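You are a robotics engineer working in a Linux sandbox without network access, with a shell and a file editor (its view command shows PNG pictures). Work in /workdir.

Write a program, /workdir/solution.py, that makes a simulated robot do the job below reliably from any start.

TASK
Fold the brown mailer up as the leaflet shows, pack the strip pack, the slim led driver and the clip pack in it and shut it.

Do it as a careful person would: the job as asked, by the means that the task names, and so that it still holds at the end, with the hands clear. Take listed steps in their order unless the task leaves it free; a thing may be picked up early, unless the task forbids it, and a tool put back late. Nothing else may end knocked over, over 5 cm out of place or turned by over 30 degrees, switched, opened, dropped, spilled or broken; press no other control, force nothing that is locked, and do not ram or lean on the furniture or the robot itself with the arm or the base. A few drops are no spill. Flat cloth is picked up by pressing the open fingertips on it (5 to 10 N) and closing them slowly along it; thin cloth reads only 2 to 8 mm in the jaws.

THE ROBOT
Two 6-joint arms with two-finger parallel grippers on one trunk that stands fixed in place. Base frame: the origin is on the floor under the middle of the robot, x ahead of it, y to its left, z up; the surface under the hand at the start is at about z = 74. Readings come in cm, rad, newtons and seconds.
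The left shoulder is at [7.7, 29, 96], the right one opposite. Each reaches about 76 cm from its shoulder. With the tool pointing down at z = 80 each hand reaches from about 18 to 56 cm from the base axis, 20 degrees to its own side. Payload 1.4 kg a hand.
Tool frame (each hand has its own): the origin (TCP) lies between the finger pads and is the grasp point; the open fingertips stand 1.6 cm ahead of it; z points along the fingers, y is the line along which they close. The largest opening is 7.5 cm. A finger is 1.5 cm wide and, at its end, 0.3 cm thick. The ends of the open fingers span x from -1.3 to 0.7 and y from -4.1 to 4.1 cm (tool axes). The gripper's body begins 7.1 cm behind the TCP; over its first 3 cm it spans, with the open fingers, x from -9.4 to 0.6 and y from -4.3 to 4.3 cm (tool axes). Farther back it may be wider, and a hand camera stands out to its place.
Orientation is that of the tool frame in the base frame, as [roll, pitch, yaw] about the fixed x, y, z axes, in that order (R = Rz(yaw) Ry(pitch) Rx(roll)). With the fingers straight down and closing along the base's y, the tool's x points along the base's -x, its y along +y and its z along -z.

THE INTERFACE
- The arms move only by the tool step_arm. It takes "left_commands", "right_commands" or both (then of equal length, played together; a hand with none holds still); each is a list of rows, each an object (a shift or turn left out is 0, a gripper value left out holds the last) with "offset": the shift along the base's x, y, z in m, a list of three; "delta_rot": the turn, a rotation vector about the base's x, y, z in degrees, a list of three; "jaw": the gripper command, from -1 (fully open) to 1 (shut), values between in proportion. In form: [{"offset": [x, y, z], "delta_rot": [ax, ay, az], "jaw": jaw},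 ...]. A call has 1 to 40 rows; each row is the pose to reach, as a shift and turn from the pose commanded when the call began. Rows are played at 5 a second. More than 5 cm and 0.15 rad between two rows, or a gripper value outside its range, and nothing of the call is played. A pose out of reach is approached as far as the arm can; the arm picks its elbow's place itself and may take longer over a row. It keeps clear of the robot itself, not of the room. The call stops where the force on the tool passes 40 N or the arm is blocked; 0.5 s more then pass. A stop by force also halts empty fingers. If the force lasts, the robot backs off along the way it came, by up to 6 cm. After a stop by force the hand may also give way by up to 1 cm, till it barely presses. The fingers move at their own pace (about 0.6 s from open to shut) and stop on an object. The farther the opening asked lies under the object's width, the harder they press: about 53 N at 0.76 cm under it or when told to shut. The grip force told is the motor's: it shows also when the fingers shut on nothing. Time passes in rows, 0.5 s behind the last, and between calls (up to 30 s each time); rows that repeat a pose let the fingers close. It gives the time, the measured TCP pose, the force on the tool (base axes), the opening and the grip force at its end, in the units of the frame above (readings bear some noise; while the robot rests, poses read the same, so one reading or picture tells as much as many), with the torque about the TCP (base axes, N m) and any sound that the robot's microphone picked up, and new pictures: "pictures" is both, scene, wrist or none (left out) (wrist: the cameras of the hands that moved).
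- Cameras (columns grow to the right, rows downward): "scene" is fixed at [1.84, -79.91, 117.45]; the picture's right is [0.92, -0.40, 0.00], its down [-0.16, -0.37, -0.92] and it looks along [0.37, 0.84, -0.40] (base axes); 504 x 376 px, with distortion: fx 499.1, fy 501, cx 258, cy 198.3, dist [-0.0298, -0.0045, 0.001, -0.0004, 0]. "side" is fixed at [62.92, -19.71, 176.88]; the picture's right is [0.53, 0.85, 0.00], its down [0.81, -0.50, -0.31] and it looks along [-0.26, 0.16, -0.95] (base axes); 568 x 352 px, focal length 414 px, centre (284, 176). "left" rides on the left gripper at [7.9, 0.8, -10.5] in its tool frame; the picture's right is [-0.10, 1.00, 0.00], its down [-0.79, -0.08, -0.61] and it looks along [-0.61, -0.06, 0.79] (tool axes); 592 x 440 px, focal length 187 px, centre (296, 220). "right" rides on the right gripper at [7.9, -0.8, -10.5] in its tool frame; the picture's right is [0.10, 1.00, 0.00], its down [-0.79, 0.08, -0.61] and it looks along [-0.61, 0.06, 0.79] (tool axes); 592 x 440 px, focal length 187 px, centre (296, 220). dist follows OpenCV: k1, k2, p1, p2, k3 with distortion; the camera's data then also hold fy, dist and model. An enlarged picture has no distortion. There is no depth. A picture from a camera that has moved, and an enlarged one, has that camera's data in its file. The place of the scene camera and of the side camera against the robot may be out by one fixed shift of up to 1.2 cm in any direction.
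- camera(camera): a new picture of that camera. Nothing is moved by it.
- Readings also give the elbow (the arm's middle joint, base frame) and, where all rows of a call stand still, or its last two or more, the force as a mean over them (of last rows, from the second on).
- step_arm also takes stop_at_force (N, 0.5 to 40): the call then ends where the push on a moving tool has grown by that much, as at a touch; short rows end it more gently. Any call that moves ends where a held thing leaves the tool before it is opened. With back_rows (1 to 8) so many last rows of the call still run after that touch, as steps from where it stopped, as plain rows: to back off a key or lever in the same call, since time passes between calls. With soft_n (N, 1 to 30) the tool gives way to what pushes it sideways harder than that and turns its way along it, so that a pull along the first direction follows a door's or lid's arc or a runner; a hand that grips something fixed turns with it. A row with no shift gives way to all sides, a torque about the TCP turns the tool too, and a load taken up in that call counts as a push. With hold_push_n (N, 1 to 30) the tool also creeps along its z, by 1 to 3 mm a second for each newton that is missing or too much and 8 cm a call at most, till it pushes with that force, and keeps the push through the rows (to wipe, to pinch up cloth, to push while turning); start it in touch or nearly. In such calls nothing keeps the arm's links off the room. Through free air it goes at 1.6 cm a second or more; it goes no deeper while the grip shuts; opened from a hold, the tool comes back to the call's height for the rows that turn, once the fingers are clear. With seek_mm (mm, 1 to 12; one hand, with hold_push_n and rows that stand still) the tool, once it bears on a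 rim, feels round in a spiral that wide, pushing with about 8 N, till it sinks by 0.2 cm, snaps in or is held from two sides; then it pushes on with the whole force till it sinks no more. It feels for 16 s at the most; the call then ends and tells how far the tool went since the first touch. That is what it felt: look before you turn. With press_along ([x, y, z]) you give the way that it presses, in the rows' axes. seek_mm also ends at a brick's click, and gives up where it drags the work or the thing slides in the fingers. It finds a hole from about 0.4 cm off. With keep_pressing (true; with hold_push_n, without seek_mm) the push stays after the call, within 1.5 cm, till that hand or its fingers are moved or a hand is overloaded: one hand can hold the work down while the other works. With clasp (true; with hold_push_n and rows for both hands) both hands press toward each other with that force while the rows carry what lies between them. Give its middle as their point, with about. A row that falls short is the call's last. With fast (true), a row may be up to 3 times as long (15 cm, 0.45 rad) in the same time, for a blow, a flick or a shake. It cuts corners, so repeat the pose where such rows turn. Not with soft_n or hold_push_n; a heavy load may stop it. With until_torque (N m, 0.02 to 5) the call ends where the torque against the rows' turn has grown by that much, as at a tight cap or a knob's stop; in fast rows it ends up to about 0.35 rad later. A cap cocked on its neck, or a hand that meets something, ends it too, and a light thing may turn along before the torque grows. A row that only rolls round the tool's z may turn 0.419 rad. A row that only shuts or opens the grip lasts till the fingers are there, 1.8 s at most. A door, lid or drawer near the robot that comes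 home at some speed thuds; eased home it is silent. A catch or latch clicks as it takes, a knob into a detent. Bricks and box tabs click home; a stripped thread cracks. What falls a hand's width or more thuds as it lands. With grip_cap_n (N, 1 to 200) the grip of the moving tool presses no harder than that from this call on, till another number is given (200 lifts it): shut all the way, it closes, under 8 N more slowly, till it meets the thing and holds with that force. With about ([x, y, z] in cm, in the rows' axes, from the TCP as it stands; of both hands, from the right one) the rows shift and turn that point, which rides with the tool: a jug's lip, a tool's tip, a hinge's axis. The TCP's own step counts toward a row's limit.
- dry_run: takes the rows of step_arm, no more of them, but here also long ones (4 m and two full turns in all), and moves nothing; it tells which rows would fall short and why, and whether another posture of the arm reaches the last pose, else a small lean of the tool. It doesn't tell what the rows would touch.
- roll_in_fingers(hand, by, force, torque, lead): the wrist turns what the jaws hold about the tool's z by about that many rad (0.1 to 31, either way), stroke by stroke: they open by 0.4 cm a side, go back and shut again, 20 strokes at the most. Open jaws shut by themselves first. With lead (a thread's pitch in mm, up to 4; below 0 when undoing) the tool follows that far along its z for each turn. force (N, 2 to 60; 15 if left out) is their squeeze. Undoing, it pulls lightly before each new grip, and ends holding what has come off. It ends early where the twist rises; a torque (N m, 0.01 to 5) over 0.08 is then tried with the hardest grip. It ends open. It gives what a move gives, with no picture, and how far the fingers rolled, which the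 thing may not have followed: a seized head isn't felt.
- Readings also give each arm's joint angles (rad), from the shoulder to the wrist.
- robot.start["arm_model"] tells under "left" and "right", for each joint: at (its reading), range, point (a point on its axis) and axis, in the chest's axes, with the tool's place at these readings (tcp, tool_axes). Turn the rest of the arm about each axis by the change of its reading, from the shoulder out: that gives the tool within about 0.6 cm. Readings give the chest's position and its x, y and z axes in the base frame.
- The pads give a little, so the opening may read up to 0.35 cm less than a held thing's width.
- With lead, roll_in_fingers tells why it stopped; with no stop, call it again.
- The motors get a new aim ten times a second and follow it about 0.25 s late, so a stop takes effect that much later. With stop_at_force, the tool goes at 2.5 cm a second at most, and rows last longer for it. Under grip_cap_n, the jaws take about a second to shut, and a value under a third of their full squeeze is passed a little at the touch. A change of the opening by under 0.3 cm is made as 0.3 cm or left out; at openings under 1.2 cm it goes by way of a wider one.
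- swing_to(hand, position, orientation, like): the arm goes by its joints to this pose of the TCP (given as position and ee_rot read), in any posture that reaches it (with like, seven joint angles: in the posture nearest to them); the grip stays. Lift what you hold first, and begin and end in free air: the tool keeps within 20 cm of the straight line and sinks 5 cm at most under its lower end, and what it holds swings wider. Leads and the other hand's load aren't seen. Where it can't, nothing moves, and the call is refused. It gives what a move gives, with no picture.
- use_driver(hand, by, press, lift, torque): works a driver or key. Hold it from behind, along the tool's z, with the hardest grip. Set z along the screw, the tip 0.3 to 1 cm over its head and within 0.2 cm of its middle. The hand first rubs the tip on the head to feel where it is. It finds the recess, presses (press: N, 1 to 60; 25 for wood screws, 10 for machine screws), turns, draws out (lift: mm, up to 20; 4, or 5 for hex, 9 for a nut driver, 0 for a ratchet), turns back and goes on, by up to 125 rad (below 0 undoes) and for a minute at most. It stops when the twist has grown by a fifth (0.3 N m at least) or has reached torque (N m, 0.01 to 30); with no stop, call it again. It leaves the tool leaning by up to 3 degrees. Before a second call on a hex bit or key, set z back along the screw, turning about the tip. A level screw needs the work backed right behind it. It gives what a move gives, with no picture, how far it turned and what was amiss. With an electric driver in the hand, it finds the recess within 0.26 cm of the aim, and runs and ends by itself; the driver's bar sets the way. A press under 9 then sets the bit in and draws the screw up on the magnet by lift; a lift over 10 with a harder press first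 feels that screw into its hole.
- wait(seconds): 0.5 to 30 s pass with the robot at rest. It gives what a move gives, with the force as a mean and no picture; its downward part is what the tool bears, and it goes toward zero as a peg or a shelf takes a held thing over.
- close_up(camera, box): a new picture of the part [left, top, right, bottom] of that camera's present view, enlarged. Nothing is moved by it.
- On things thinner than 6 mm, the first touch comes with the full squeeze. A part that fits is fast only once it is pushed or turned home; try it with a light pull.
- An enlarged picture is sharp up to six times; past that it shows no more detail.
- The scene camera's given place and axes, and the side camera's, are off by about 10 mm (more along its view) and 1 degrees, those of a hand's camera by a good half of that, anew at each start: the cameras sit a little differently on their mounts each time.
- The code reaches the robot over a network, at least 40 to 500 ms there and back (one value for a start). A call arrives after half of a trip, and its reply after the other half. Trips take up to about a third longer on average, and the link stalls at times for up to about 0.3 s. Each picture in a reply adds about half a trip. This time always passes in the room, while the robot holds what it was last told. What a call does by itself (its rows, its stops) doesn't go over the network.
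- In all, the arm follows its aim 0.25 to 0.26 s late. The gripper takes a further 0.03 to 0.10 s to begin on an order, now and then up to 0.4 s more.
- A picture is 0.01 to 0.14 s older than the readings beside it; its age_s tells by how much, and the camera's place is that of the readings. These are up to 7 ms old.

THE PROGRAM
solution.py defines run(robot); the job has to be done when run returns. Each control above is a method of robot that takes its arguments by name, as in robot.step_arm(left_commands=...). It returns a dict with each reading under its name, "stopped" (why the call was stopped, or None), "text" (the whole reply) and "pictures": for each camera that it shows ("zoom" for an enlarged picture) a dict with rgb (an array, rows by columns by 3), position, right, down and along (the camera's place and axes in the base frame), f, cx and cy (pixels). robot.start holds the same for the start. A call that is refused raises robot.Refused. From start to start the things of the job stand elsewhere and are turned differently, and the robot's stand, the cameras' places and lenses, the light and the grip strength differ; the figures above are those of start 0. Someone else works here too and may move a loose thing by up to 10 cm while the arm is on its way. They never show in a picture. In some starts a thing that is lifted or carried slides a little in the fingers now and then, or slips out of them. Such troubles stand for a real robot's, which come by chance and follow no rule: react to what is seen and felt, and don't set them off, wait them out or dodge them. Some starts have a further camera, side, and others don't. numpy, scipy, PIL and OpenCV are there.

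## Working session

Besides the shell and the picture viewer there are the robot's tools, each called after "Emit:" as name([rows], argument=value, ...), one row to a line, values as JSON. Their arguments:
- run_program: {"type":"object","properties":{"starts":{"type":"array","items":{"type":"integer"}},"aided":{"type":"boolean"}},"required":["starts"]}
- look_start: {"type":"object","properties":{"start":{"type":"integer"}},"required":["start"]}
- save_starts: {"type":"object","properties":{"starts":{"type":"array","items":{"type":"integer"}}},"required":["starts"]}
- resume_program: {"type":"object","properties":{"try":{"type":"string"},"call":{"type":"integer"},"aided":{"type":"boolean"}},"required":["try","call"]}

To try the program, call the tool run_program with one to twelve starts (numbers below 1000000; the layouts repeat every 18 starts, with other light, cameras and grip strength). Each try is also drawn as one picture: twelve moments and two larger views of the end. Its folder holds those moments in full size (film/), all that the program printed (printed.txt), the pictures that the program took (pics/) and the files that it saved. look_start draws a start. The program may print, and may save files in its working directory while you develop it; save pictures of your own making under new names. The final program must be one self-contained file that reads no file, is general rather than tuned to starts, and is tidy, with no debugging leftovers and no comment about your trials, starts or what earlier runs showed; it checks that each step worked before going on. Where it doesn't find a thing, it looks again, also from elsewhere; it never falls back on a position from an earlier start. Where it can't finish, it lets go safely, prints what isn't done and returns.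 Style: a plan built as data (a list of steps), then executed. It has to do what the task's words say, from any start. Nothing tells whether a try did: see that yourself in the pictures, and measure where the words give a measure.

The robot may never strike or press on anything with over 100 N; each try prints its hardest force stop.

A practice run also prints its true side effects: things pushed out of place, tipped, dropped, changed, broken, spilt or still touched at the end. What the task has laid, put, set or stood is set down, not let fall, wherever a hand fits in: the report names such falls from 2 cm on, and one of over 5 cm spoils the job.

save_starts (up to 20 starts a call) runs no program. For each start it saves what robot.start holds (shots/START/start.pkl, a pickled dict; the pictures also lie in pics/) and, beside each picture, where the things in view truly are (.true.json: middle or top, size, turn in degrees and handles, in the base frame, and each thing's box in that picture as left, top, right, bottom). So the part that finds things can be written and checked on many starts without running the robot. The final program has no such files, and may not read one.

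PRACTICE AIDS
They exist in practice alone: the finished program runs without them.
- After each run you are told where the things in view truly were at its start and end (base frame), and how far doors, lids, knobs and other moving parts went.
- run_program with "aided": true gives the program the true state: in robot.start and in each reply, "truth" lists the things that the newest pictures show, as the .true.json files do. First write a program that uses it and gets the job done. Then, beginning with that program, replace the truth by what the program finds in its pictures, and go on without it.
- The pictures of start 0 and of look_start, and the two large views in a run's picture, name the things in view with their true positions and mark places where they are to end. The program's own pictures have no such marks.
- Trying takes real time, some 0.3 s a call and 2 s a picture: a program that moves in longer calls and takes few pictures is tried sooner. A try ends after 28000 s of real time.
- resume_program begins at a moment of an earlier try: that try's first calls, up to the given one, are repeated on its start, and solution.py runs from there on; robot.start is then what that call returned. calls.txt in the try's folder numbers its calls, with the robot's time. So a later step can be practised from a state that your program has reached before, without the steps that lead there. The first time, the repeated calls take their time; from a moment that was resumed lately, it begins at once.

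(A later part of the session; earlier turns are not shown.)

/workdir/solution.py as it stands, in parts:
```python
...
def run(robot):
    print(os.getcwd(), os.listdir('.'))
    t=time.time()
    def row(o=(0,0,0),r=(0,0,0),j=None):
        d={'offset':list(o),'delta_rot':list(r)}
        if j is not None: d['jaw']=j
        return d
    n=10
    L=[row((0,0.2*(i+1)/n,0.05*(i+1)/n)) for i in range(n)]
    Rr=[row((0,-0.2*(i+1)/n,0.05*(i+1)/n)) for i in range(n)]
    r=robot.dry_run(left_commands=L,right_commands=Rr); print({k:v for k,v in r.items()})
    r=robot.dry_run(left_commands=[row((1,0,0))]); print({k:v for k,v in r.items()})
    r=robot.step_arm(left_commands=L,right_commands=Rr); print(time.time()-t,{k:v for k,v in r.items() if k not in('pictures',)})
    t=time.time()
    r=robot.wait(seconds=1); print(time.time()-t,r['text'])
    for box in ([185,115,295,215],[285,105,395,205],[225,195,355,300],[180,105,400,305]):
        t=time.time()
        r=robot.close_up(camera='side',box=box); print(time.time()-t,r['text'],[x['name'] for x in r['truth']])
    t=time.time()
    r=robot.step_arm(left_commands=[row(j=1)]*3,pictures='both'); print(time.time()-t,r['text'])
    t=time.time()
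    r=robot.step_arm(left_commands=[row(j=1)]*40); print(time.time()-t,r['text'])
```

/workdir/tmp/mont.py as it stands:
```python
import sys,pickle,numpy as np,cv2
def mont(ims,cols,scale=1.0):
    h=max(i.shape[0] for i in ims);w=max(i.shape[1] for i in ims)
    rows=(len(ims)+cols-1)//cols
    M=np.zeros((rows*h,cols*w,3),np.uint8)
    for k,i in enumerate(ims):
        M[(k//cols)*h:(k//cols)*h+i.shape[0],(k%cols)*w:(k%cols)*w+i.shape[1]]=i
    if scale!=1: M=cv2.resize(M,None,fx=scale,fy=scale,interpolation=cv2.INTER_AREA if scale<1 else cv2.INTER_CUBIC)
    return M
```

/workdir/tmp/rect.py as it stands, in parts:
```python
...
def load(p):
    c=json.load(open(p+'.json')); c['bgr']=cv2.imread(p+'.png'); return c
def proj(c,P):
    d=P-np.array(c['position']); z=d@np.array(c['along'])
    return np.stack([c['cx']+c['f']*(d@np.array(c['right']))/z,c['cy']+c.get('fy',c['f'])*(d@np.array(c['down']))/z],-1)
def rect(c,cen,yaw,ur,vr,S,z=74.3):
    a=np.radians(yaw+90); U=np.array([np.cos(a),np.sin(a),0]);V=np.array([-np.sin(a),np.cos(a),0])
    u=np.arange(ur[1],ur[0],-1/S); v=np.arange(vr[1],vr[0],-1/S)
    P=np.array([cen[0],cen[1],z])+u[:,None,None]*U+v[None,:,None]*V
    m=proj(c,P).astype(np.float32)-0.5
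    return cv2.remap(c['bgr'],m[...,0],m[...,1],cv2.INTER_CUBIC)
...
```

View /workdir/tmp/a.png

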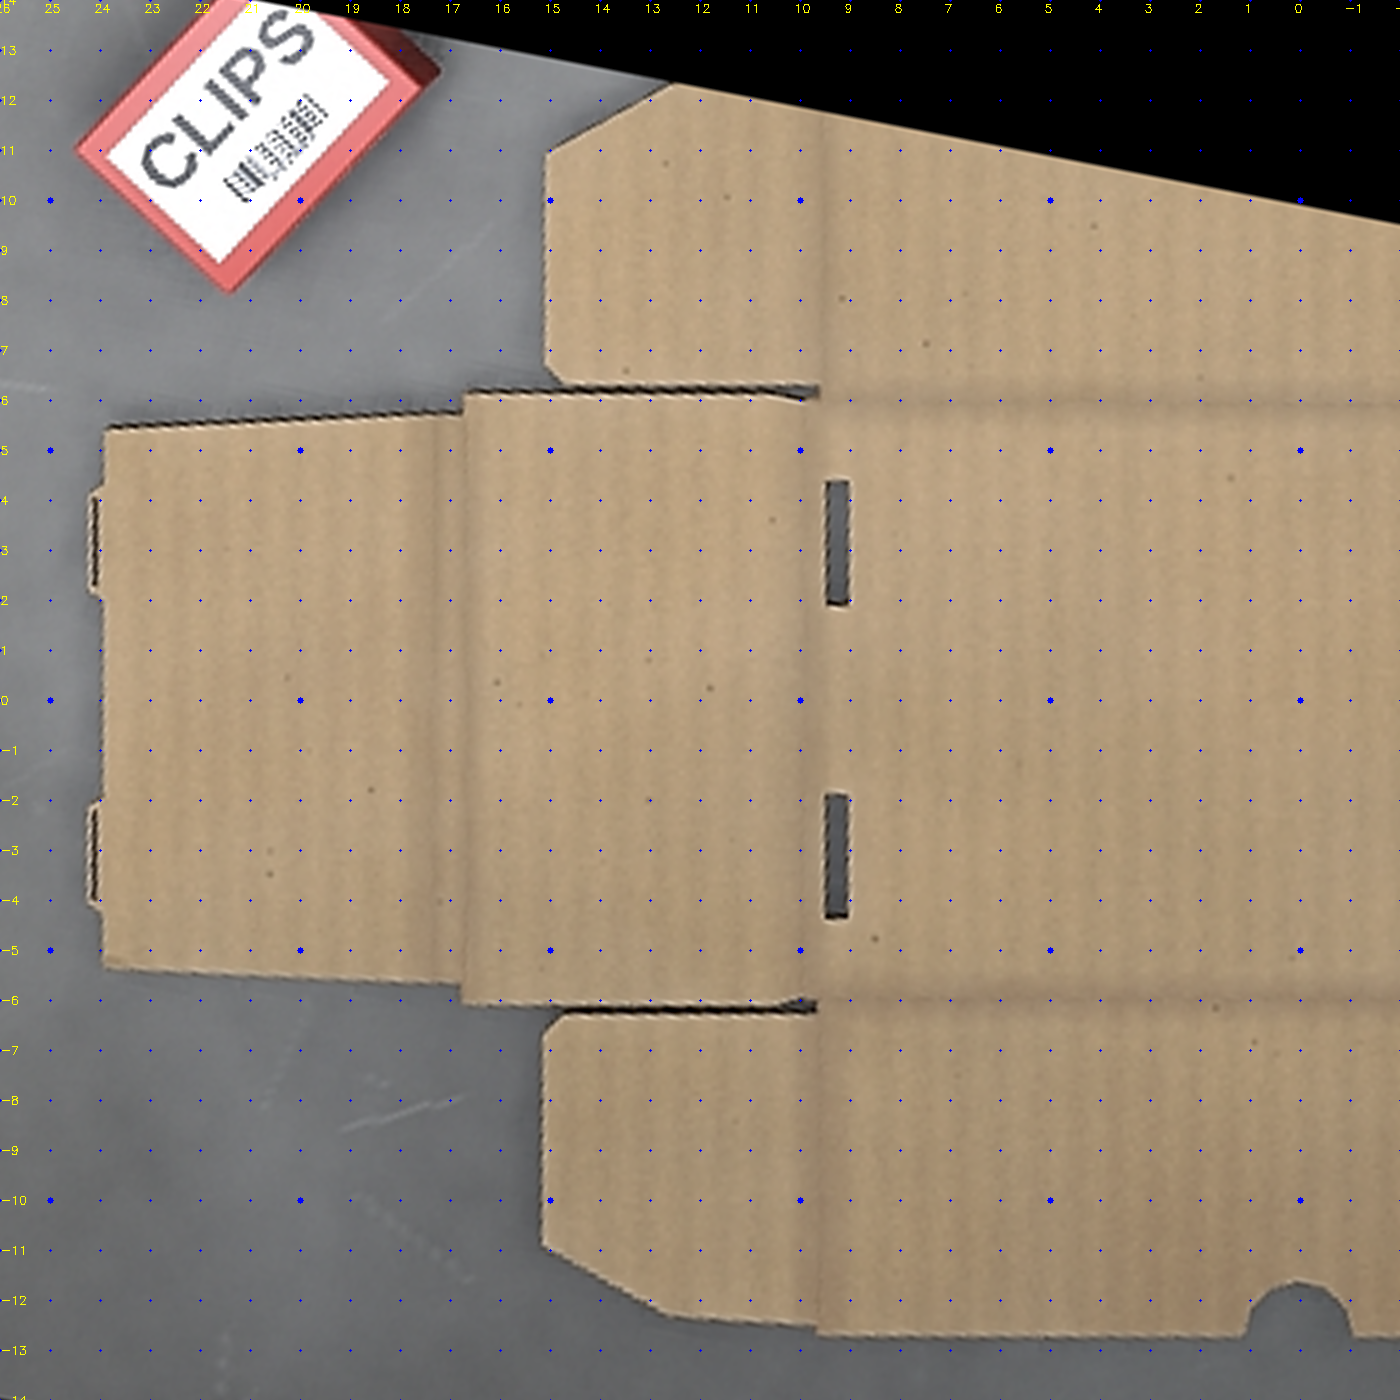

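View /workdir/tmp/b.png

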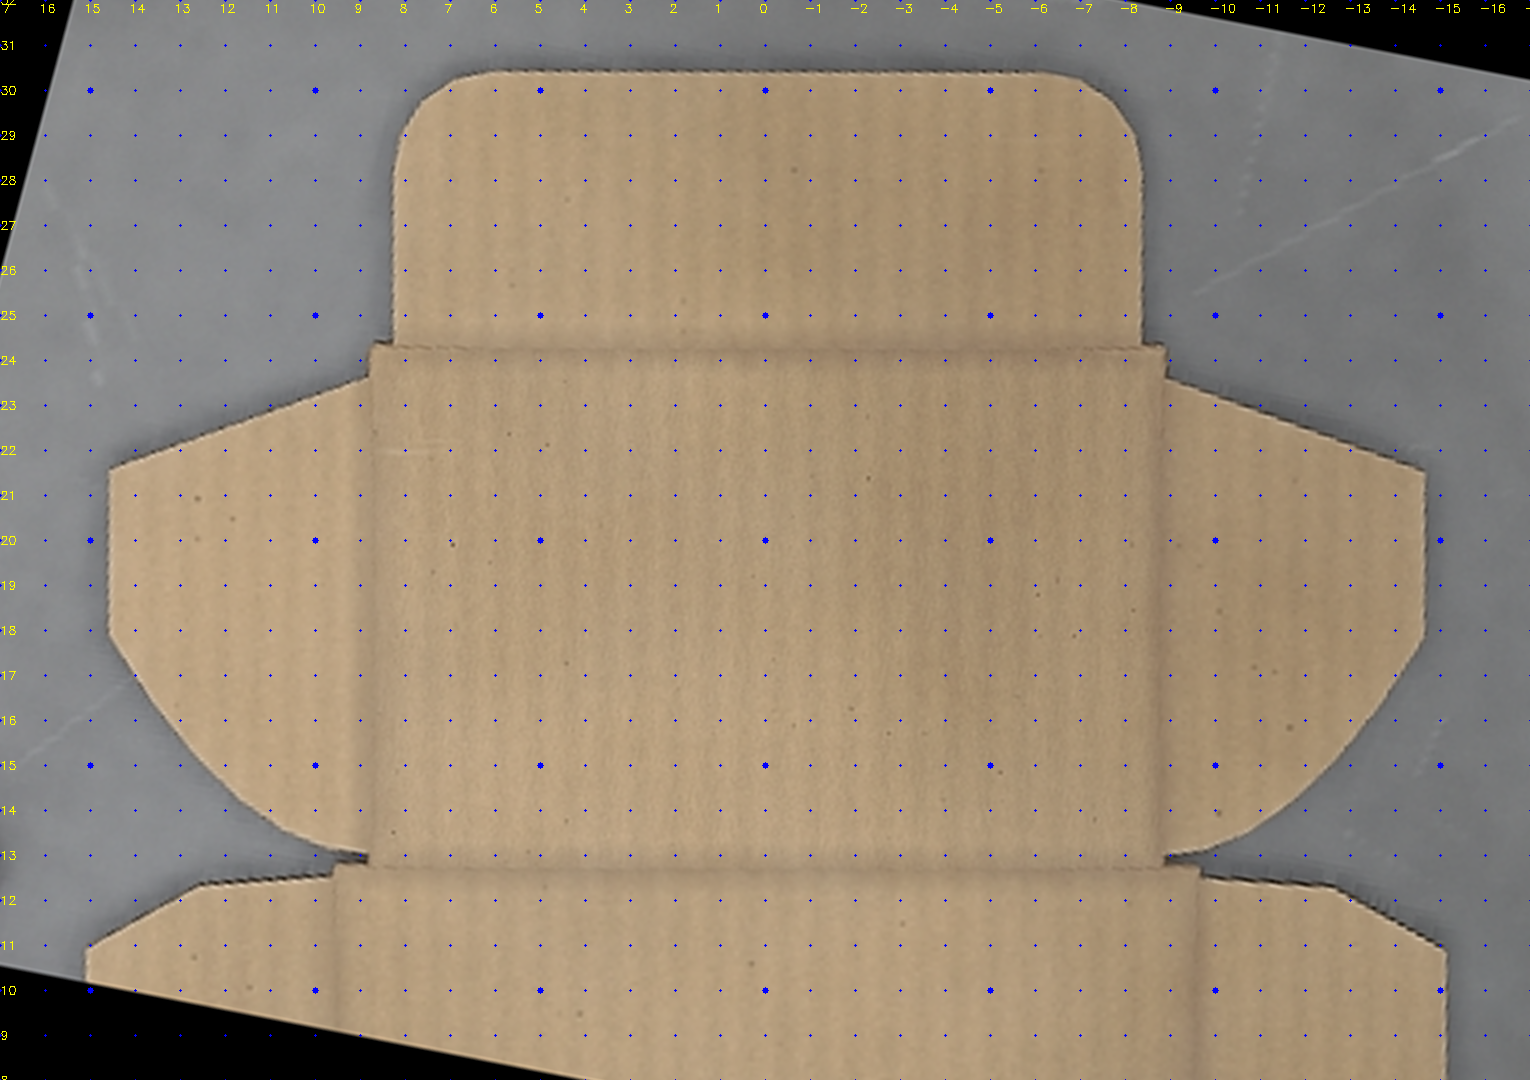

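```bash
cd /workdir; python3 - <<'E'
import sys;sys.path.insert(0,'tmp')
from mont import *
from scipy.spatial.transform import Rotation as Ro
ims=[]
for s in range(18):
    d=pickle.load(open(f'shots/{s}/start.pkl','rb'))
    out=[]
    for c,p in d['pictures'].items():
        t=f"{c} {p['rgb'].shape[:2]} f{p['f']} c{p['cx'],p['cy']} {p.get('dist','')}"
        if c in('left','right'):
            R=Ro.from_euler('xyz',d[c+'_ee_rot']).as_matrix()
            t+=str((R.T@(p['position']-np.array(d[c+'_position']))).round(1))+str((R.T@p['along']).round(2))
        else: t+=str(p['position'])
        out.append(t)
    print(s,*out,sep='\n   ')
    i=cv2.imread(f'shots/{s}/pics/000_right.png'); cv2.putText(i,str(s),(5,25),0,0.9,(0,255,255),2); ims.append(i)
cv2.imwrite('tmp/b.png',mont(ims[1:13],4,0.8))
E
```

```text
0
   scene (376, 504) f499.1 c(258.0, 198.3) [-0.0298 -0.0045  0.001  -0.0004  0.    ][  1.84 -79.91 117.45]
   right (440, 592) f187.2 c(296.0, 220.0) [  8.   -0.8 -10.5][-0.61  0.06  0.79]
   left (440, 592) f187.2 c(296.0, 220.0) [  7.9   0.8 -10.5][-0.61 -0.06  0.79]
   side (352, 568) f413.7 c(284.0, 176.0) [ 62.92 -19.71 176.88]
1
   scene (376, 504) f432.9 c(258.0, 198.3) [-0.0298 -0.0045  0.001  -0.0004  0.    ][ 20.22 -89.82 124.15]
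   right (440, 592) f187.2 c(296.0, 220.0) [  8.   -0.7 -10.5][-0.61  0.06  0.79]
   left (440, 592) f187.2 c(296.0, 220.0) [  7.9   0.8 -10.5][-0.61 -0.06  0.79]
   side (352, 568) f483.6 c(284.0, 176.0) [  6.72 -13.34 209.02]
2
   scene (376, 504) f466.1 c(258.0, 198.3) [-0.0298 -0.0045  0.001  -0.0004  0.    ][ 64.01 -67.37 129.16]
   right (440, 592) f187.2 c(296.0, 220.0) [  8.   -0.8 -10.5][-0.61  0.06  0.79]
   left (440, 592) f187.2 c(296.0, 220.0) [  7.9   0.8 -10.5][-0.61 -0.06  0.79]
   side (352, 568) f311.6 c(284.0, 176.0) [ 24.04  -3.77 183.  ]
3
   scene (376, 504) f428.1 c(258.0, 198.3) [-0.0298 -0.0045  0.001  -0.0004  0.    ][ 26.87 -97.69 123.82]
   right (440, 592) f187.2 c(296.0, 220.0) [  8.   -0.9 -10.6][-0.61  0.06  0.79]
   left (440, 592) f187.2 c(296.0, 220.0) [  8.    0.8 -10.5][-0.61 -0.06  0.79]
   side (352, 568) f483.6 c(284.0, 176.0) [ -8.24 -16.16 208.98]
4
   scene (376, 504) f403.6 c(258.0, 198.3) [-0.0298 -0.0045  0.001  -0.0004  0.    ][ 38.36  88.54 104.78]
   right (440, 592) f187.2 c(296.0, 220.0) [  7.9  -0.9 -10.5][-0.61  0.06  0.79]
   left (440, 592) f187.2 c(296.0, 220.0) [  7.9   0.8 -10.5][-0.61 -0.06  0.79]
   side (352, 568) f483.6 c(284.0, 176.0) [ -5.89 -30.81 204.2 ]
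5
   scene (376, 504) f452.6 c(258.0, 198.3) [-0.0298 -0.0045  0.001  -0.0004  0.    ][ 14.01  71.09 122.69]
   right (440, 592) f187.2 c(296.0, 220.0) [  7.9  -0.9 -10.5][-0.61  0.06  0.79]
   left (440, 592) f187.2 c(296.0, 220.0) [  7.9   0.7 -10.5][-0.61 -0.06  0.79]
   side (352, 568) f324.1 c(284.0, 176.0) [ 26.68 -16.46 174.05]
6
   scene (376, 504) f509.4 c(258.0, 198.3) [-0.0298 -0.0045  0.001  -0.0004  0.    ][  2.72  70.13 105.14]
   right (440, 592) f187.2 c(296.0, 220.0) [  7.9  -0.7 -10.5][-0.61  0.06  0.79]
   left (440, 592) f187.2 c(296.0, 220.0) [  7.9   0.8 -10.5][-0.61 -0.06  0.79]
   side (352, 568) f406.6 c(284.0, 176.0) [ 16.45   7.82 173.95]
7
   scene (376, 504) f474.2 c(258.0, 198.3) [-0.0298 -0.0045  0.001  -0.0004  0.    ][ 15.65 -77.52 123.2 ]
   right (440, 592) f187.2 c(296.0, 220.0) [  8.   -0.8 -10.5][-0.61  0.06  0.79]
   left (440, 592) f187.2 c(296.0, 220.0) [  7.9   0.7 -10.5][-0.61 -0.06  0.79]
   side (352, 568) f357.6 c(284.0, 176.0) [ 17.31  -0.85 179.54]
8
   scene (376, 504) f509.4 c(258.0, 198.3) [-0.0298 -0.0045  0.001  -0.0004  0.    ][ 14.67 123.45 124.8 ]
   right (440, 592) f187.2 c(296.0, 220.0) [  8.   -0.7 -10.5][-0.61  0.06  0.79]
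   left (440, 592) f187.2 c(296.0, 220.0) [  7.9   0.8 -10.5][-0.61 -0.06  0.79]
   side (352, 568) f337.5 c(284.0, 176.0) [ 27.65   9.38 178.15]
9
   scene (376, 504) f501.5 c(258.0, 198.3) [-0.0298 -0.0045  0.001  -0.0004  0.    ][  6.18 -97.11 105.9 ]
   right (440, 592) f187.2 c(296.0, 220.0) [  7.9  -0.8 -10.5][-0.61  0.06  0.79]
   left (440, 592) f187.2 c(296.0, 220.0) [  7.9   0.8 -10.5][-0.61 -0.06  0.79]
   side (352, 568) f324.8 c(284.0, 176.0) [  8.96 -29.57 177.22]
10
   scene (376, 504) f464.0 c(258.0, 198.3) [-0.0298 -0.0045  0.001  -0.0004  0.    ][ 25.96  95.43 110.93]
   right (440, 592) f187.2 c(296.0, 220.0) [  7.7  -0.7 -10.3][-0.61  0.06  0.79]
   left (440, 592) f187.2 c(296.0, 220.0) [  7.9   0.8 -10.5][-0.61 -0.06  0.79]
   side (352, 568) f389.1 c(284.0, 176.0) [ 23.24   8.92 179.91]
11
   scene (376, 504) f478.7 c(258.0, 198.3) [-0.0298 -0.0045  0.001  -0.0004  0.    ][ 17.63 -89.74 114.5 ]
   right (440, 592) f187.2 c(296.0, 220.0) [  7.9  -0.7 -10.5][-0.61  0.06  0.79]
   left (440, 592) f187.2 c(296.0, 220.0) [  7.9   0.8 -10.5][-0.61 -0.06  0.79]
   side (352, 568) f453.6 c(284.0, 176.0) [ 18.63 -13.   180.61]
12
   scene (376, 504) f509.4 c(258.0, 198.3) [-0.0298 -0.0045  0.001  -0.0004  0.    ][ 20.12 -84.04 114.53]
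   right (440, 592) f187.2 c(296.0, 220.0) [  7.8  -0.7 -10.5][-0.61  0.06  0.79]
   left (440, 592) f187.2 c(296.0, 220.0) [  7.9   0.8 -10.5][-0.61 -0.06  0.79]
   side (352, 568) f456.1 c(284.0, 176.0) [ 23.53 -12.58 177.35]
13
   scene (376, 504) f509.4 c(258.0, 198.3) [-0.0298 -0.0045  0.001  -0.0004  0.    ][  9.74 -78.3  114.19]
   right (440, 592) f187.2 c(296.0, 220.0) [  7.9  -0.8 -10.5][-0.61  0.06  0.79]
   left (440, 592) f187.2 c(296.0, 220.0) [  7.9   0.7 -10.5][-0.61 -0.06  0.79]
   side (352, 568) f296.2 c(284.0, 176.0) [ 14.61   0.34 182.62]
14
   scene (376, 504) f471.1 c(258.0, 198.3) [-0.0298 -0.0045  0.001  -0.0004  0.    ][  3.06 -81.13 119.47]
   right (440, 592) f187.2 c(296.0, 220.0) [  7.9  -0.8 -10.5][-0.61  0.06  0.79]
   left (440, 592) f187.2 c(296.0, 220.0) [  7.9   0.7 -10.5][-0.61 -0.06  0.79]
   side (352, 568) f349.3 c(284.0, 176.0) [ 18.8   -7.23 179.86]
15
   scene (376, 504) f509.4 c(258.0, 198.3) [-0.0298 -0.0045  0.001  -0.0004  0.    ][   2.16 -114.48  134.21]
   right (440, 592) f187.2 c(296.0, 220.0) [  8.   -0.7 -10.5][-0.61  0.06  0.79]
   left (440, 592) f187.2 c(296.0, 220.0) [  7.9   0.8 -10.5][-0.61 -0.06  0.79]
   side (352, 568) f467.7 c(284.0, 176.0) [ -0.71 -24.77 208.17]
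16
   scene (376, 504) f509.4 c(258.0, 198.3) [-0.0298 -0.0045  0.001  -0.0004  0.    ][ -1.34  80.99 109.51]
   right (440, 592) f187.2 c(296.0, 220.0) [  7.9  -0.9 -10.5][-0.61  0.06  0.79]
   left (440, 592) f187.2 c(296.0, 220.0) [  7.9   0.7 -10.5][-0.61 -0.06  0.79]
   side (352, 568) f388.0 c(284.0, 176.0) [ 30.81  -7.62 180.08]
17
   scene (376, 504) f471.2 c(258.0, 198.3) [-0.0298 -0.0045  0.001  -0.0004  0.    ][ -8.86  79.18 116.42]
   right (440, 592) f187.2 c(296.0, 220.0) [  7.8  -0.9 -10.6][-0.61  0.06  0.79]
   left (440, 592) f187.2 c(296.0, 220.0) [  7.9   0.7 -10.5][-0.61 -0.06  0.79]
   side (352, 568) f483.6 c(284.0, 176.0) [ -4.76  13.94 205.67]
```

View /workdir/tmp/b.png

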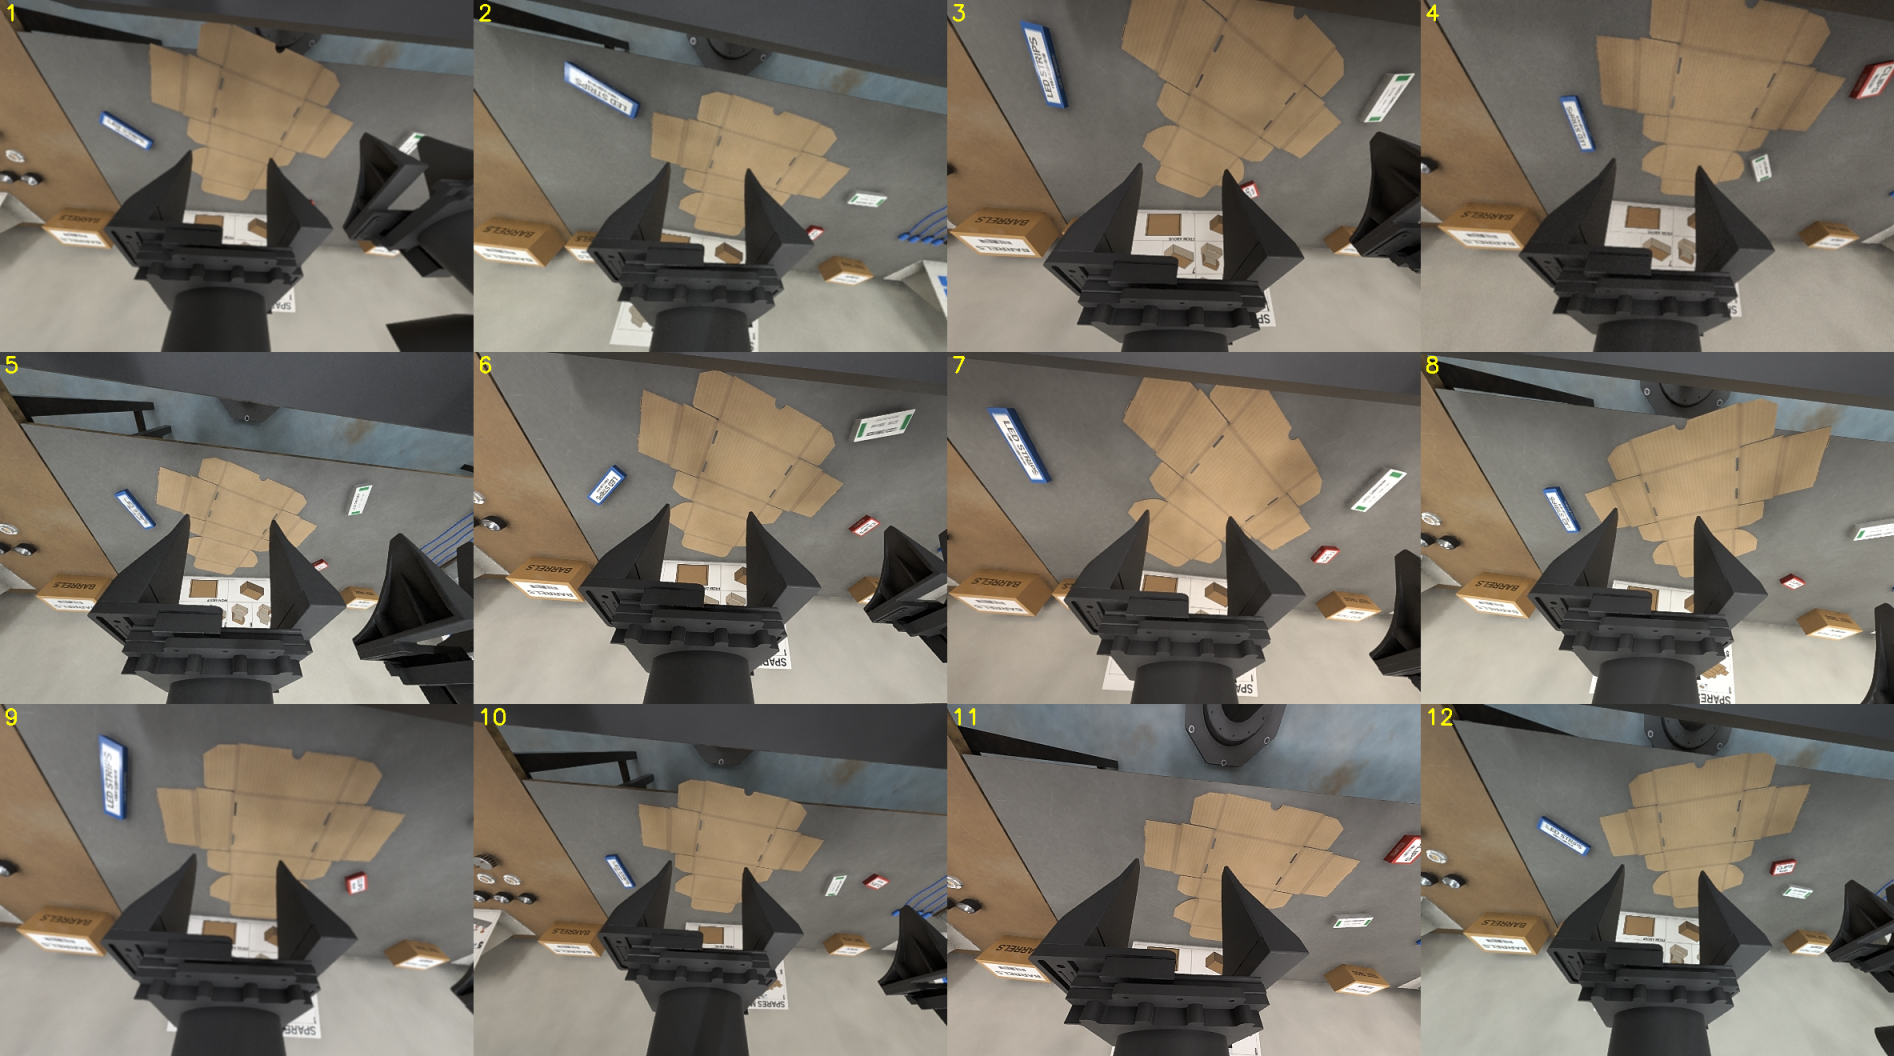

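```bash
cd /workdir; python3 - <<'E'
import sys;sys.path.insert(0,'tmp')
from rect import *
from mont import mont
ims=[]
for s in range(18):
    c=load(f'shots/{s}/pics/000_side')
    S=4;ur=(0,90);vr=(-60,60)
    im=rect(c,(0,0),-90,ur,vr,S,74)
    for x in range(0,91,10):
        for y in range(-60,61,10): cv2.circle(im,(int((60-y)*S),int((90-x)*S)),2 if y else 3,(0,0,255) if y==0 else (255,0,0),-1)
    cv2.putText(im,str(s),(5,25),0,0.9,(0,255,255),2); ims.append(im)
cv2.imwrite('tmp/b.png',mont(ims,4))
E
```

```text
(no output)
```

View /workdir/tmp/b.png

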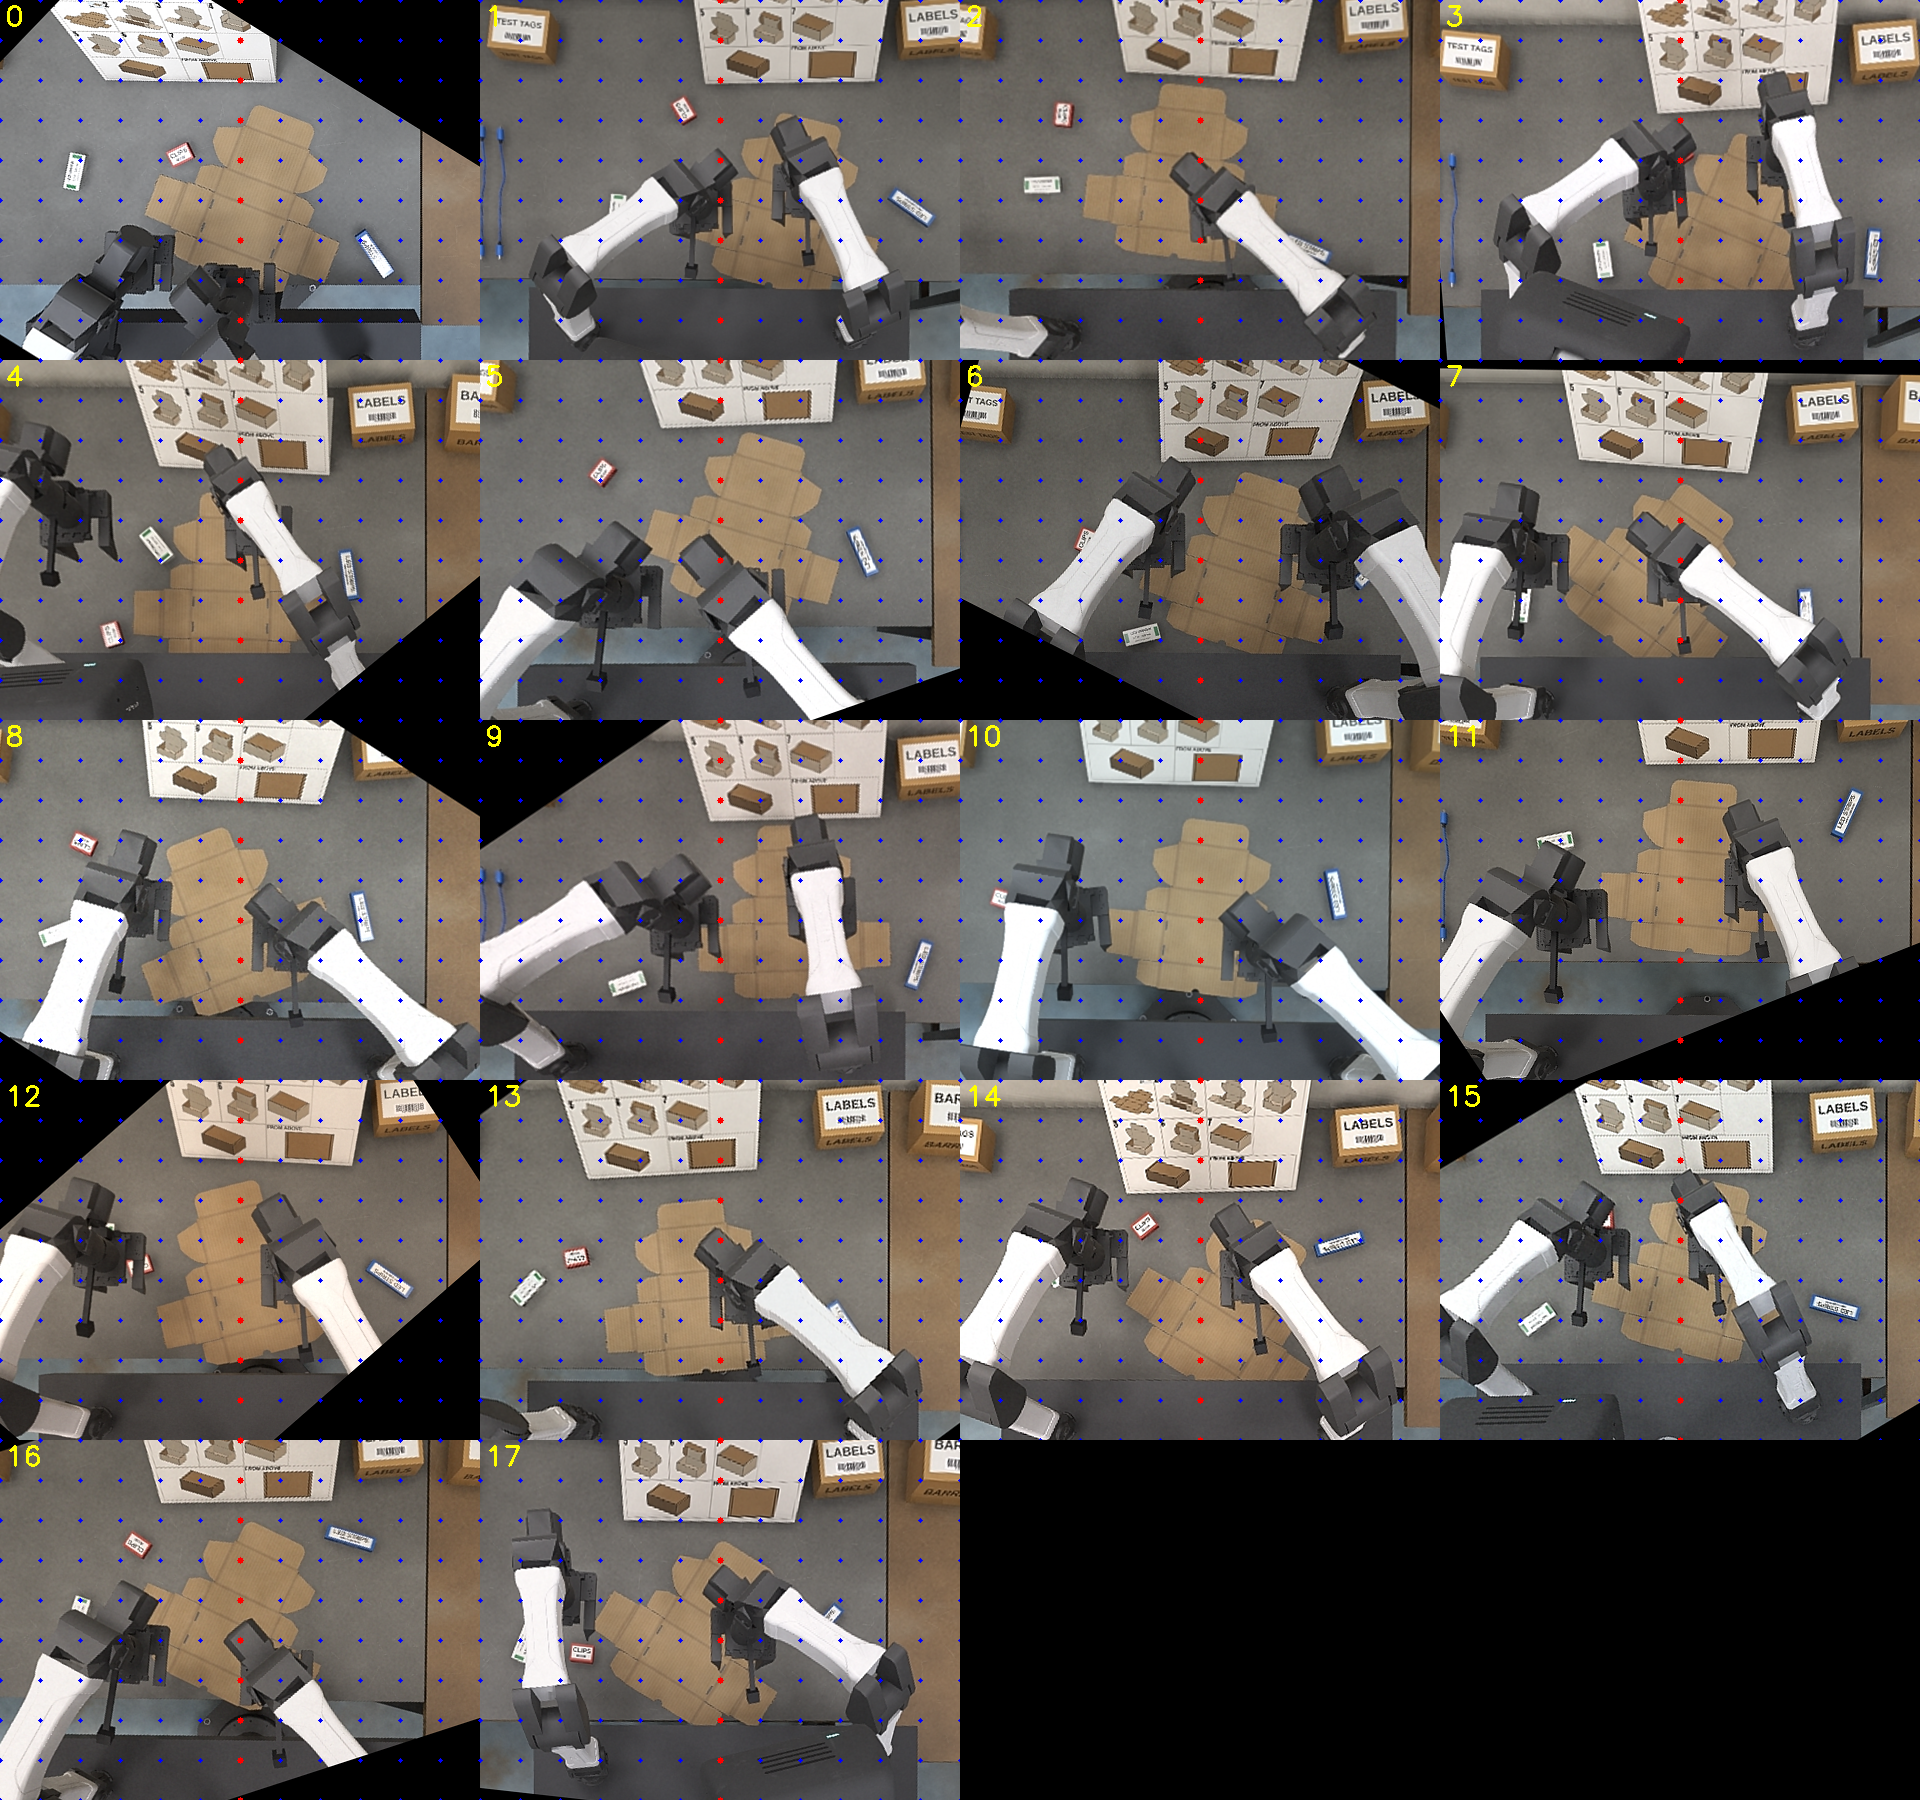

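```bash
mkdir -p /workdir/dev; cd /workdir; python3 - <<'E'
import pickle,numpy as np
from scipy.spatial.transform import Rotation as Ro
np.set_printoptions(precision=3,suppress=True)
for s in (0,5):
  d=pickle.load(open(f'shots/{s}/start.pkl','rb'))
  for h in('left','right'):
    m=d['arm_model'][h]
    # undo the joints to get the zero pose
    P=[np.array(p,float) for p in m['point']];A=[np.array(a,float) for a in m['axis']];t=np.array(m['tcp']);R=np.array(m['tool_axes']).T
    ref=[0,0,0,np.pi/2,0,np.pi/2,0]
    for j in (6,5,4,3,1,0):
        Q=Ro.from_rotvec(A[j]/np.linalg.norm(A[j])*(ref[j]-m['at'][j])).as_matrix()
        for k in range(j+1,7): P[k]=P[j]+Q@(P[k]-P[j]);A[k]=Q@A[k]
        t=P[j]+Q@(t-P[j]);R=Q@R
    print(h);[print(P[j],A[j]) for j in (0,1,3,4,5,6)];print(t,R,sep='\n')
E
```

```text
left
[ 6.   30.   -4.09] [ 0.  0. -1.]
[ 7.996 30.     0.   ] [0. 1. 0.]
[ 8.003 30.002 26.405] [ 0.  1. -0.]
[32.499 29.999 32.402] [ 0.  1. -0.]
[39.906 29.994 36.353] [ 0. -0.  1.]
[43.429 29.997 32.4  ] [-1.  0.  0.]
[56.533 29.992 28.004]
[[-0.  0.  1.]
 [ 0.  1. -0.]
 [-1.  0. -0.]]
right
[  6.   -30.    -4.09] [0. 0. 1.]
[  7.995 -29.998   0.   ] [-0.  1.  0.]
[  7.998 -30.003  26.403] [-0.  1.  0.]
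[ 32.5   -29.995  32.402] [-0.  1.  0.]
[ 39.899 -29.998  36.351] [ 0.  0. -1.]
[ 43.431 -29.999  32.406] [1. 0. 0.]
[ 56.534 -29.998  28.004]
[[ 0. -0.  1.]
 [ 0.  1.  0.]
 [-1.  0.  0.]]
left
[ 6.   30.   -4.09] [ 0.  0. -1.]
[ 7.996 29.998  0.   ] [-0.  1.  0.]
[ 8.005 29.998 26.404] [-0.  1. -0.]
[32.498 30.002 32.405] [-0.  1.  0.]
[39.906 30.004 36.353] [-0. -0.  1.]
[43.429 30.009 32.408] [-1. -0. -0.]
[56.529 30.005 28.008]
[[ 0. -0.  1.]
 [-0.  1.  0.]
 [-1. -0.  0.]]
right
[  6.   -30.    -4.09] [0. 0. 1.]
[  8.    -30.003   0.   ] [-0.  1.  0.]
[  8.003 -29.994  26.397] [-0.  1. -0.]
[ 32.503 -29.992  32.401] [-0.  1.  0.]
[ 39.904 -29.994  36.345] [-0. -0. -1.]
[ 43.433 -29.999  32.4  ] [ 1.  0. -0.]
[ 56.53  -30.002  28.001]
[[-0. -0.  1.]
 [-0.  1.  0.]
 [-1. -0. -0.]]
```

```bash
cd /workdir; cat > dev/kin.py <<'E'
import numpy as np
from scipy.spatial.transform import Rotation as Ro
SIDE={'left':1,'right':-1}
LO=np.array([-2.583,-1.535,0.035,-1.535,0.035,-2.059]);HI=np.array([3.019,2.059,3.054,1.535,3.106,2.059])
def rot(v):
    v=np.asarray(v,float);a=np.sqrt(v@v)
    if a<1e-12: return np.eye(3)
    x,y,z=v/a;K=np.array([[0,-z,y],[z,0,-x],[-y,x,0]])
    return np.eye(3)+np.sin(a)*K+(1-np.cos(a))*K@K
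def rotvec(R): return Ro.from_matrix(R).as_rotvec()
def pose(p=(0,0,0),R=None):
    T=np.eye(4);T[:3,3]=p
    if R is not None:T[:3,:3]=R
    return T
def inv(T):
    R=T[:3,:3].T;return pose(-R@T[:3,3],R)
def hinge(p,v):
    R=rot(v);p=np.asarray(p,float);return pose(p-R@p,R)
def apply(T,P): return np.asarray(P,float)@T[:3,:3].T+T[:3,3]
def unit(v): v=np.asarray(v,float);return v/np.linalg.norm(v)
def chain(hand):
    s=SIDE[hand];y=30.*s
    P=np.array([[6,y,92],[8,y,96],[8,y,122.4],[32.5,y,128.4],[39.9,y,128.4],[43.43,y,128.4]])
    A=np.array([[0,0,-s],[0,1,0],[0,1,0],[0,1,0],[0,0,s],[-s,0,0]],float)
    return P,A,pose([56.53,y,124.0],np.array([[0,0,1],[0,1,0],[-1,0,0.]]))
Q0=np.array([0,0,np.pi/2,0,np.pi/2,0])
def fk(hand,q,full=False):
    P,A,E=chain(hand);T=np.eye(4);ps=[];ax=[]
    for j in range(6):
        ps.append(apply(T,P[j]));ax.append(T[:3,:3]@A[j])
        T=T@hinge(P[j],A[j]*(q[j]-Q0[j]))
    return (T@E,np.array(ps),np.array(ax)) if full else T@E
def ik(hand,T):
    """joint angles (may lie outside the ranges), or None when too far"""
    s=SIDE[hand];x,z=T[:3,0],T[:3,2]
    W=T[:3,3]-16.63*z-4.4*x-[6,30*s,96]
    az=np.arctan2(W[1],W[0]);e=np.array([np.cos(az),np.sin(az),0]);n=np.array([-e[1],e[0],0])
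    yaw=np.arcsin(np.clip(z@n,-1,1));pitch=np.arctan2(-z[2],z@e)
    if pitch<-1.5: pitch+=2*np.pi
    r=W@e-2-7.4*np.cos(pitch);h=W[2]+7.4*np.sin(pitch)
    L1,L2=26.4,np.hypot(24.5,6);d=np.hypot(r,h)
    if d>=L1+L2-1e-6 or d<3: return None
    q2=np.arctan2(r,h)-np.arccos((L1**2+d*d-L2**2)/(2*L1*d))
    bend=np.pi-np.arccos((L1**2+L2**2-d*d)/(2*L1*L2))
    q3=bend+np.arctan2(6,24.5)
    q4=pitch-q2-(q3-np.pi/2)
    x0=-np.sin(pitch)*e-np.cos(pitch)*np.array([0,0,1.])
    roll=np.arctan2(np.cross(x0,x)@z,x0@x)
    return np.array([-s*az,q2,q3,q4,np.pi/2+s*yaw,-s*roll])
def margin(hand,T):
    q=ik(hand,T)
    return -9 if q is None else float(np.min(np.minimum(q-LO,HI-q)))
def frame(z,x):
    z=unit(z);x=np.asarray(x,float);x=unit(x-(x@z)*z)
    return np.stack([x,np.cross(z,x),z],1)
if __name__=='__main__':
    rng=np.random.default_rng(0)
    for h in SIDE:
        e=0
        for i in range(300):
            q=rng.uniform([-1,-.5,.6,-1.4,.3,-2],[1,1.2,2.2,1.4,2.8,2]);T=fk(h,q);q2=ik(h,T)
            if np.abs(q2-q).max()>1e-6: e+=1
        print(e)
    print(fk('left',[0.54227, 0.27786, 1.61879, 1.24058, 1.56591, 0.53809]))
E
python3 dev/kin.py
cat > dev/mot.py <<'E'
import numpy as np, pickle
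from kin import *
def read_pose(r,h): return pose(r[h+'_position'],Ro.from_euler('xyz',r[h+'_ee_rot']).as_matrix())
def read_q(r,h): return np.array(r[h+'_joint angles'])[[0,1,3,4,5,6]]
def blend(A,B,t): return pose(A[:3,3]+t*(B[:3,3]-A[:3,3]),rot(t*rotvec(B[:3,:3]@A[:3,:3].T))@A[:3,:3])
def fmt(a,n=2): return np.round(np.asarray(a,float),n).tolist()
class Bot:
    def __init__(s,robot):
        s.robot=robot;s.r=robot.start;s.n=0
        s.cmd={h:read_pose(s.r,h) for h in SIDE};s.truth={};s.note(s.r);s.log=[]
    def note(s,r):
        for t in r.get('truth',[]): s.truth[t['name']]=t
        s.last={t['name']:t for t in r.get('truth',[])}
    def at(s,h): return read_pose(s.r,h)
    def call(s,name,**k):
        r=getattr(s.robot,name)(**k);s.n+=name!='dry_run' or 1;s.note(r)
        if 'left_position' in r: s.r=r
        return r
    def rows(s,paths,jaw=None,**k):
        """paths: hand -> list of poses, one per row"""
        n=len(next(iter(paths.values())));i=0
        while i<n:
            a={}
            for h,P in paths.items():
                C=s.cmd[h];rows=[]
                for T in P[i:i+40]:
                    d={'offset':((T[:3,3]-C[:3,3])/100).tolist(),'delta_rot':np.degrees(rotvec(T[:3,:3]@C[:3,:3].T)).tolist()}
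                    if jaw and h in jaw: d['jaw']=jaw[h]
                    rows.append(d)
                a[h+'_commands']=rows
            r=s.call('step_arm',**a,**k)
            if r['stopped']:
                print('  stopped:',r['stopped'])
                for h in paths: s.cmd[h]=s.at(h)
                return r
            for h,P in paths.items(): s.cmd[h]=P[min(i+40,n)-1]
            i+=40
        return r
    def move(s,step=2.5,turn=0.12,jaw=None,hold=0,opts={},**way):
        """way: hand -> pose or list of poses (same count for both hands)"""
        way={h:([w] if np.ndim(w)==2 else list(w)) for h,w in way.items()}
        paths={h:[] for h in way};cur={h:s.cmd[h] for h in way}
        for i in range(len(next(iter(way.values())))):
            n=1
            for h in way:
                A,B=cur[h],way[h][i]
                n=max(n,int(np.ceil(np.linalg.norm(B[:3,3]-A[:3,3])/step-1e-6)),int(np.ceil(np.linalg.norm(rotvec(B[:3,:3]@A[:3,:3].T))/turn-1e-6)))
            for h in way:
                paths[h]+=[blend(cur[h],way[h][i],(k+1)/n) for k in range(n)];cur[h]=way[h][i]
        for h in way:
            paths[h]+=[paths[h][-1]]*hold
            m=min(margin(h,T) for T in paths[h])
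            if m<0: print('  !! out of range',h,round(m,2),fmt(paths[h][-1][:3,3]))
        return s.rows(paths,jaw,**opts)
    def cam(s,c):
        return s.call('camera',camera=c)['pictures'][c]
    def zoom(s,c,box):
        return s.call('close_up',camera=c,box=[int(b) for b in box])['pictures']['zoom']
    def show(s,tag,h):
        T=s.at(h);C=s.cmd[h]
        print(tag,f"#{s.n} t={s.r['clock']}",h,'p',fmt(T[:3,3]),'err',fmt(T[:3,3]-C[:3,3]),fmt(np.degrees(rotvec(T[:3,:3]@C[:3,:3].T)),1),'F',s.r.get(h+'_mean force',s.r[h+'_force']),'w',s.r[h+'_width'],s.r.get('sound',''))
    def angles(s):
        return {n.replace('brown mailer ',''):t['now'] for n,t in s.last.items() if 'now' in t}
def project(c,P):
    d=np.asarray(P,float)-c['position'];z=d@c['along']
    return np.stack([c['cx']+c['f']*(d@c['right'])/z,c['cy']+c.get('fy',c['f'])*(d@c['down'])/z],-1)
def zoom_on(b,cam,P,size):
    c=b.robot.start['pictures'][cam] if cam in b.robot.start['pictures'] else b.cam(cam)
    H,W=c['rgb'].shape[:2];x,y=project(c,P);w=max(c['f']*size/np.linalg.norm(np.asarray(P)-c['position']),W/6.);h=w*H/W
    w=min(w,W);h=min(h,H)
    x=np.clip(x,w/2,W-w/2);y=np.clip(y,h/2,H-h/2)
    return b.zoom(cam,[x-w/2,y-h/2,x+w/2,y+h/2])
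DOWN=frame([0,0,-1],[-1,0,0])
E
cat > solution.py <<'E'
import sys;sys.path.insert(0,'/workdir/dev')
from mot import *
def run(robot):
    b=Bot(robot);data=[]
    c=robot.start['pictures']['scene']
    b.move(right=pose([40,-22,92],DOWN),left=pose([30,35,98],DOWN))
    # gripper profiles, seen from the scene camera
    p=np.array([40,-15,88.]);v=p+[0,0,8]-c['position'];v=unit([v[0],v[1],0])
    for jaw in (-1,1):
        for x in (np.cross([0,0,1],v),v*-1):
            b.move(right=pose(p,frame([0,0,-1],x)),jaw={'right':jaw},hold=3)
            b.show('g','right');print(fmt(read_q(b.r,'right')))
            z=zoom_on(b,'scene',p+[0,0,8],34);data.append((b.r,z))
            z=zoom_on(b,'scene',p+[0,0,1],12);data.append((b.r,z))
    pickle.dump(data,open('data.pkl','wb'))
E
```

```text
22
14
[[-9.99990465e-01  4.19455368e-03  1.21499453e-03  3.10896751e+01]
 [ 4.18664931e-03  9.99970520e-01 -6.43676619e-03  1.21554736e+01]
 [-1.24195807e-03 -6.43161806e-03 -9.99978546e-01  9.51937653e+01]
 [ 0.00000000e+00  0.00000000e+00  0.00000000e+00  1.00000000e+00]]
```

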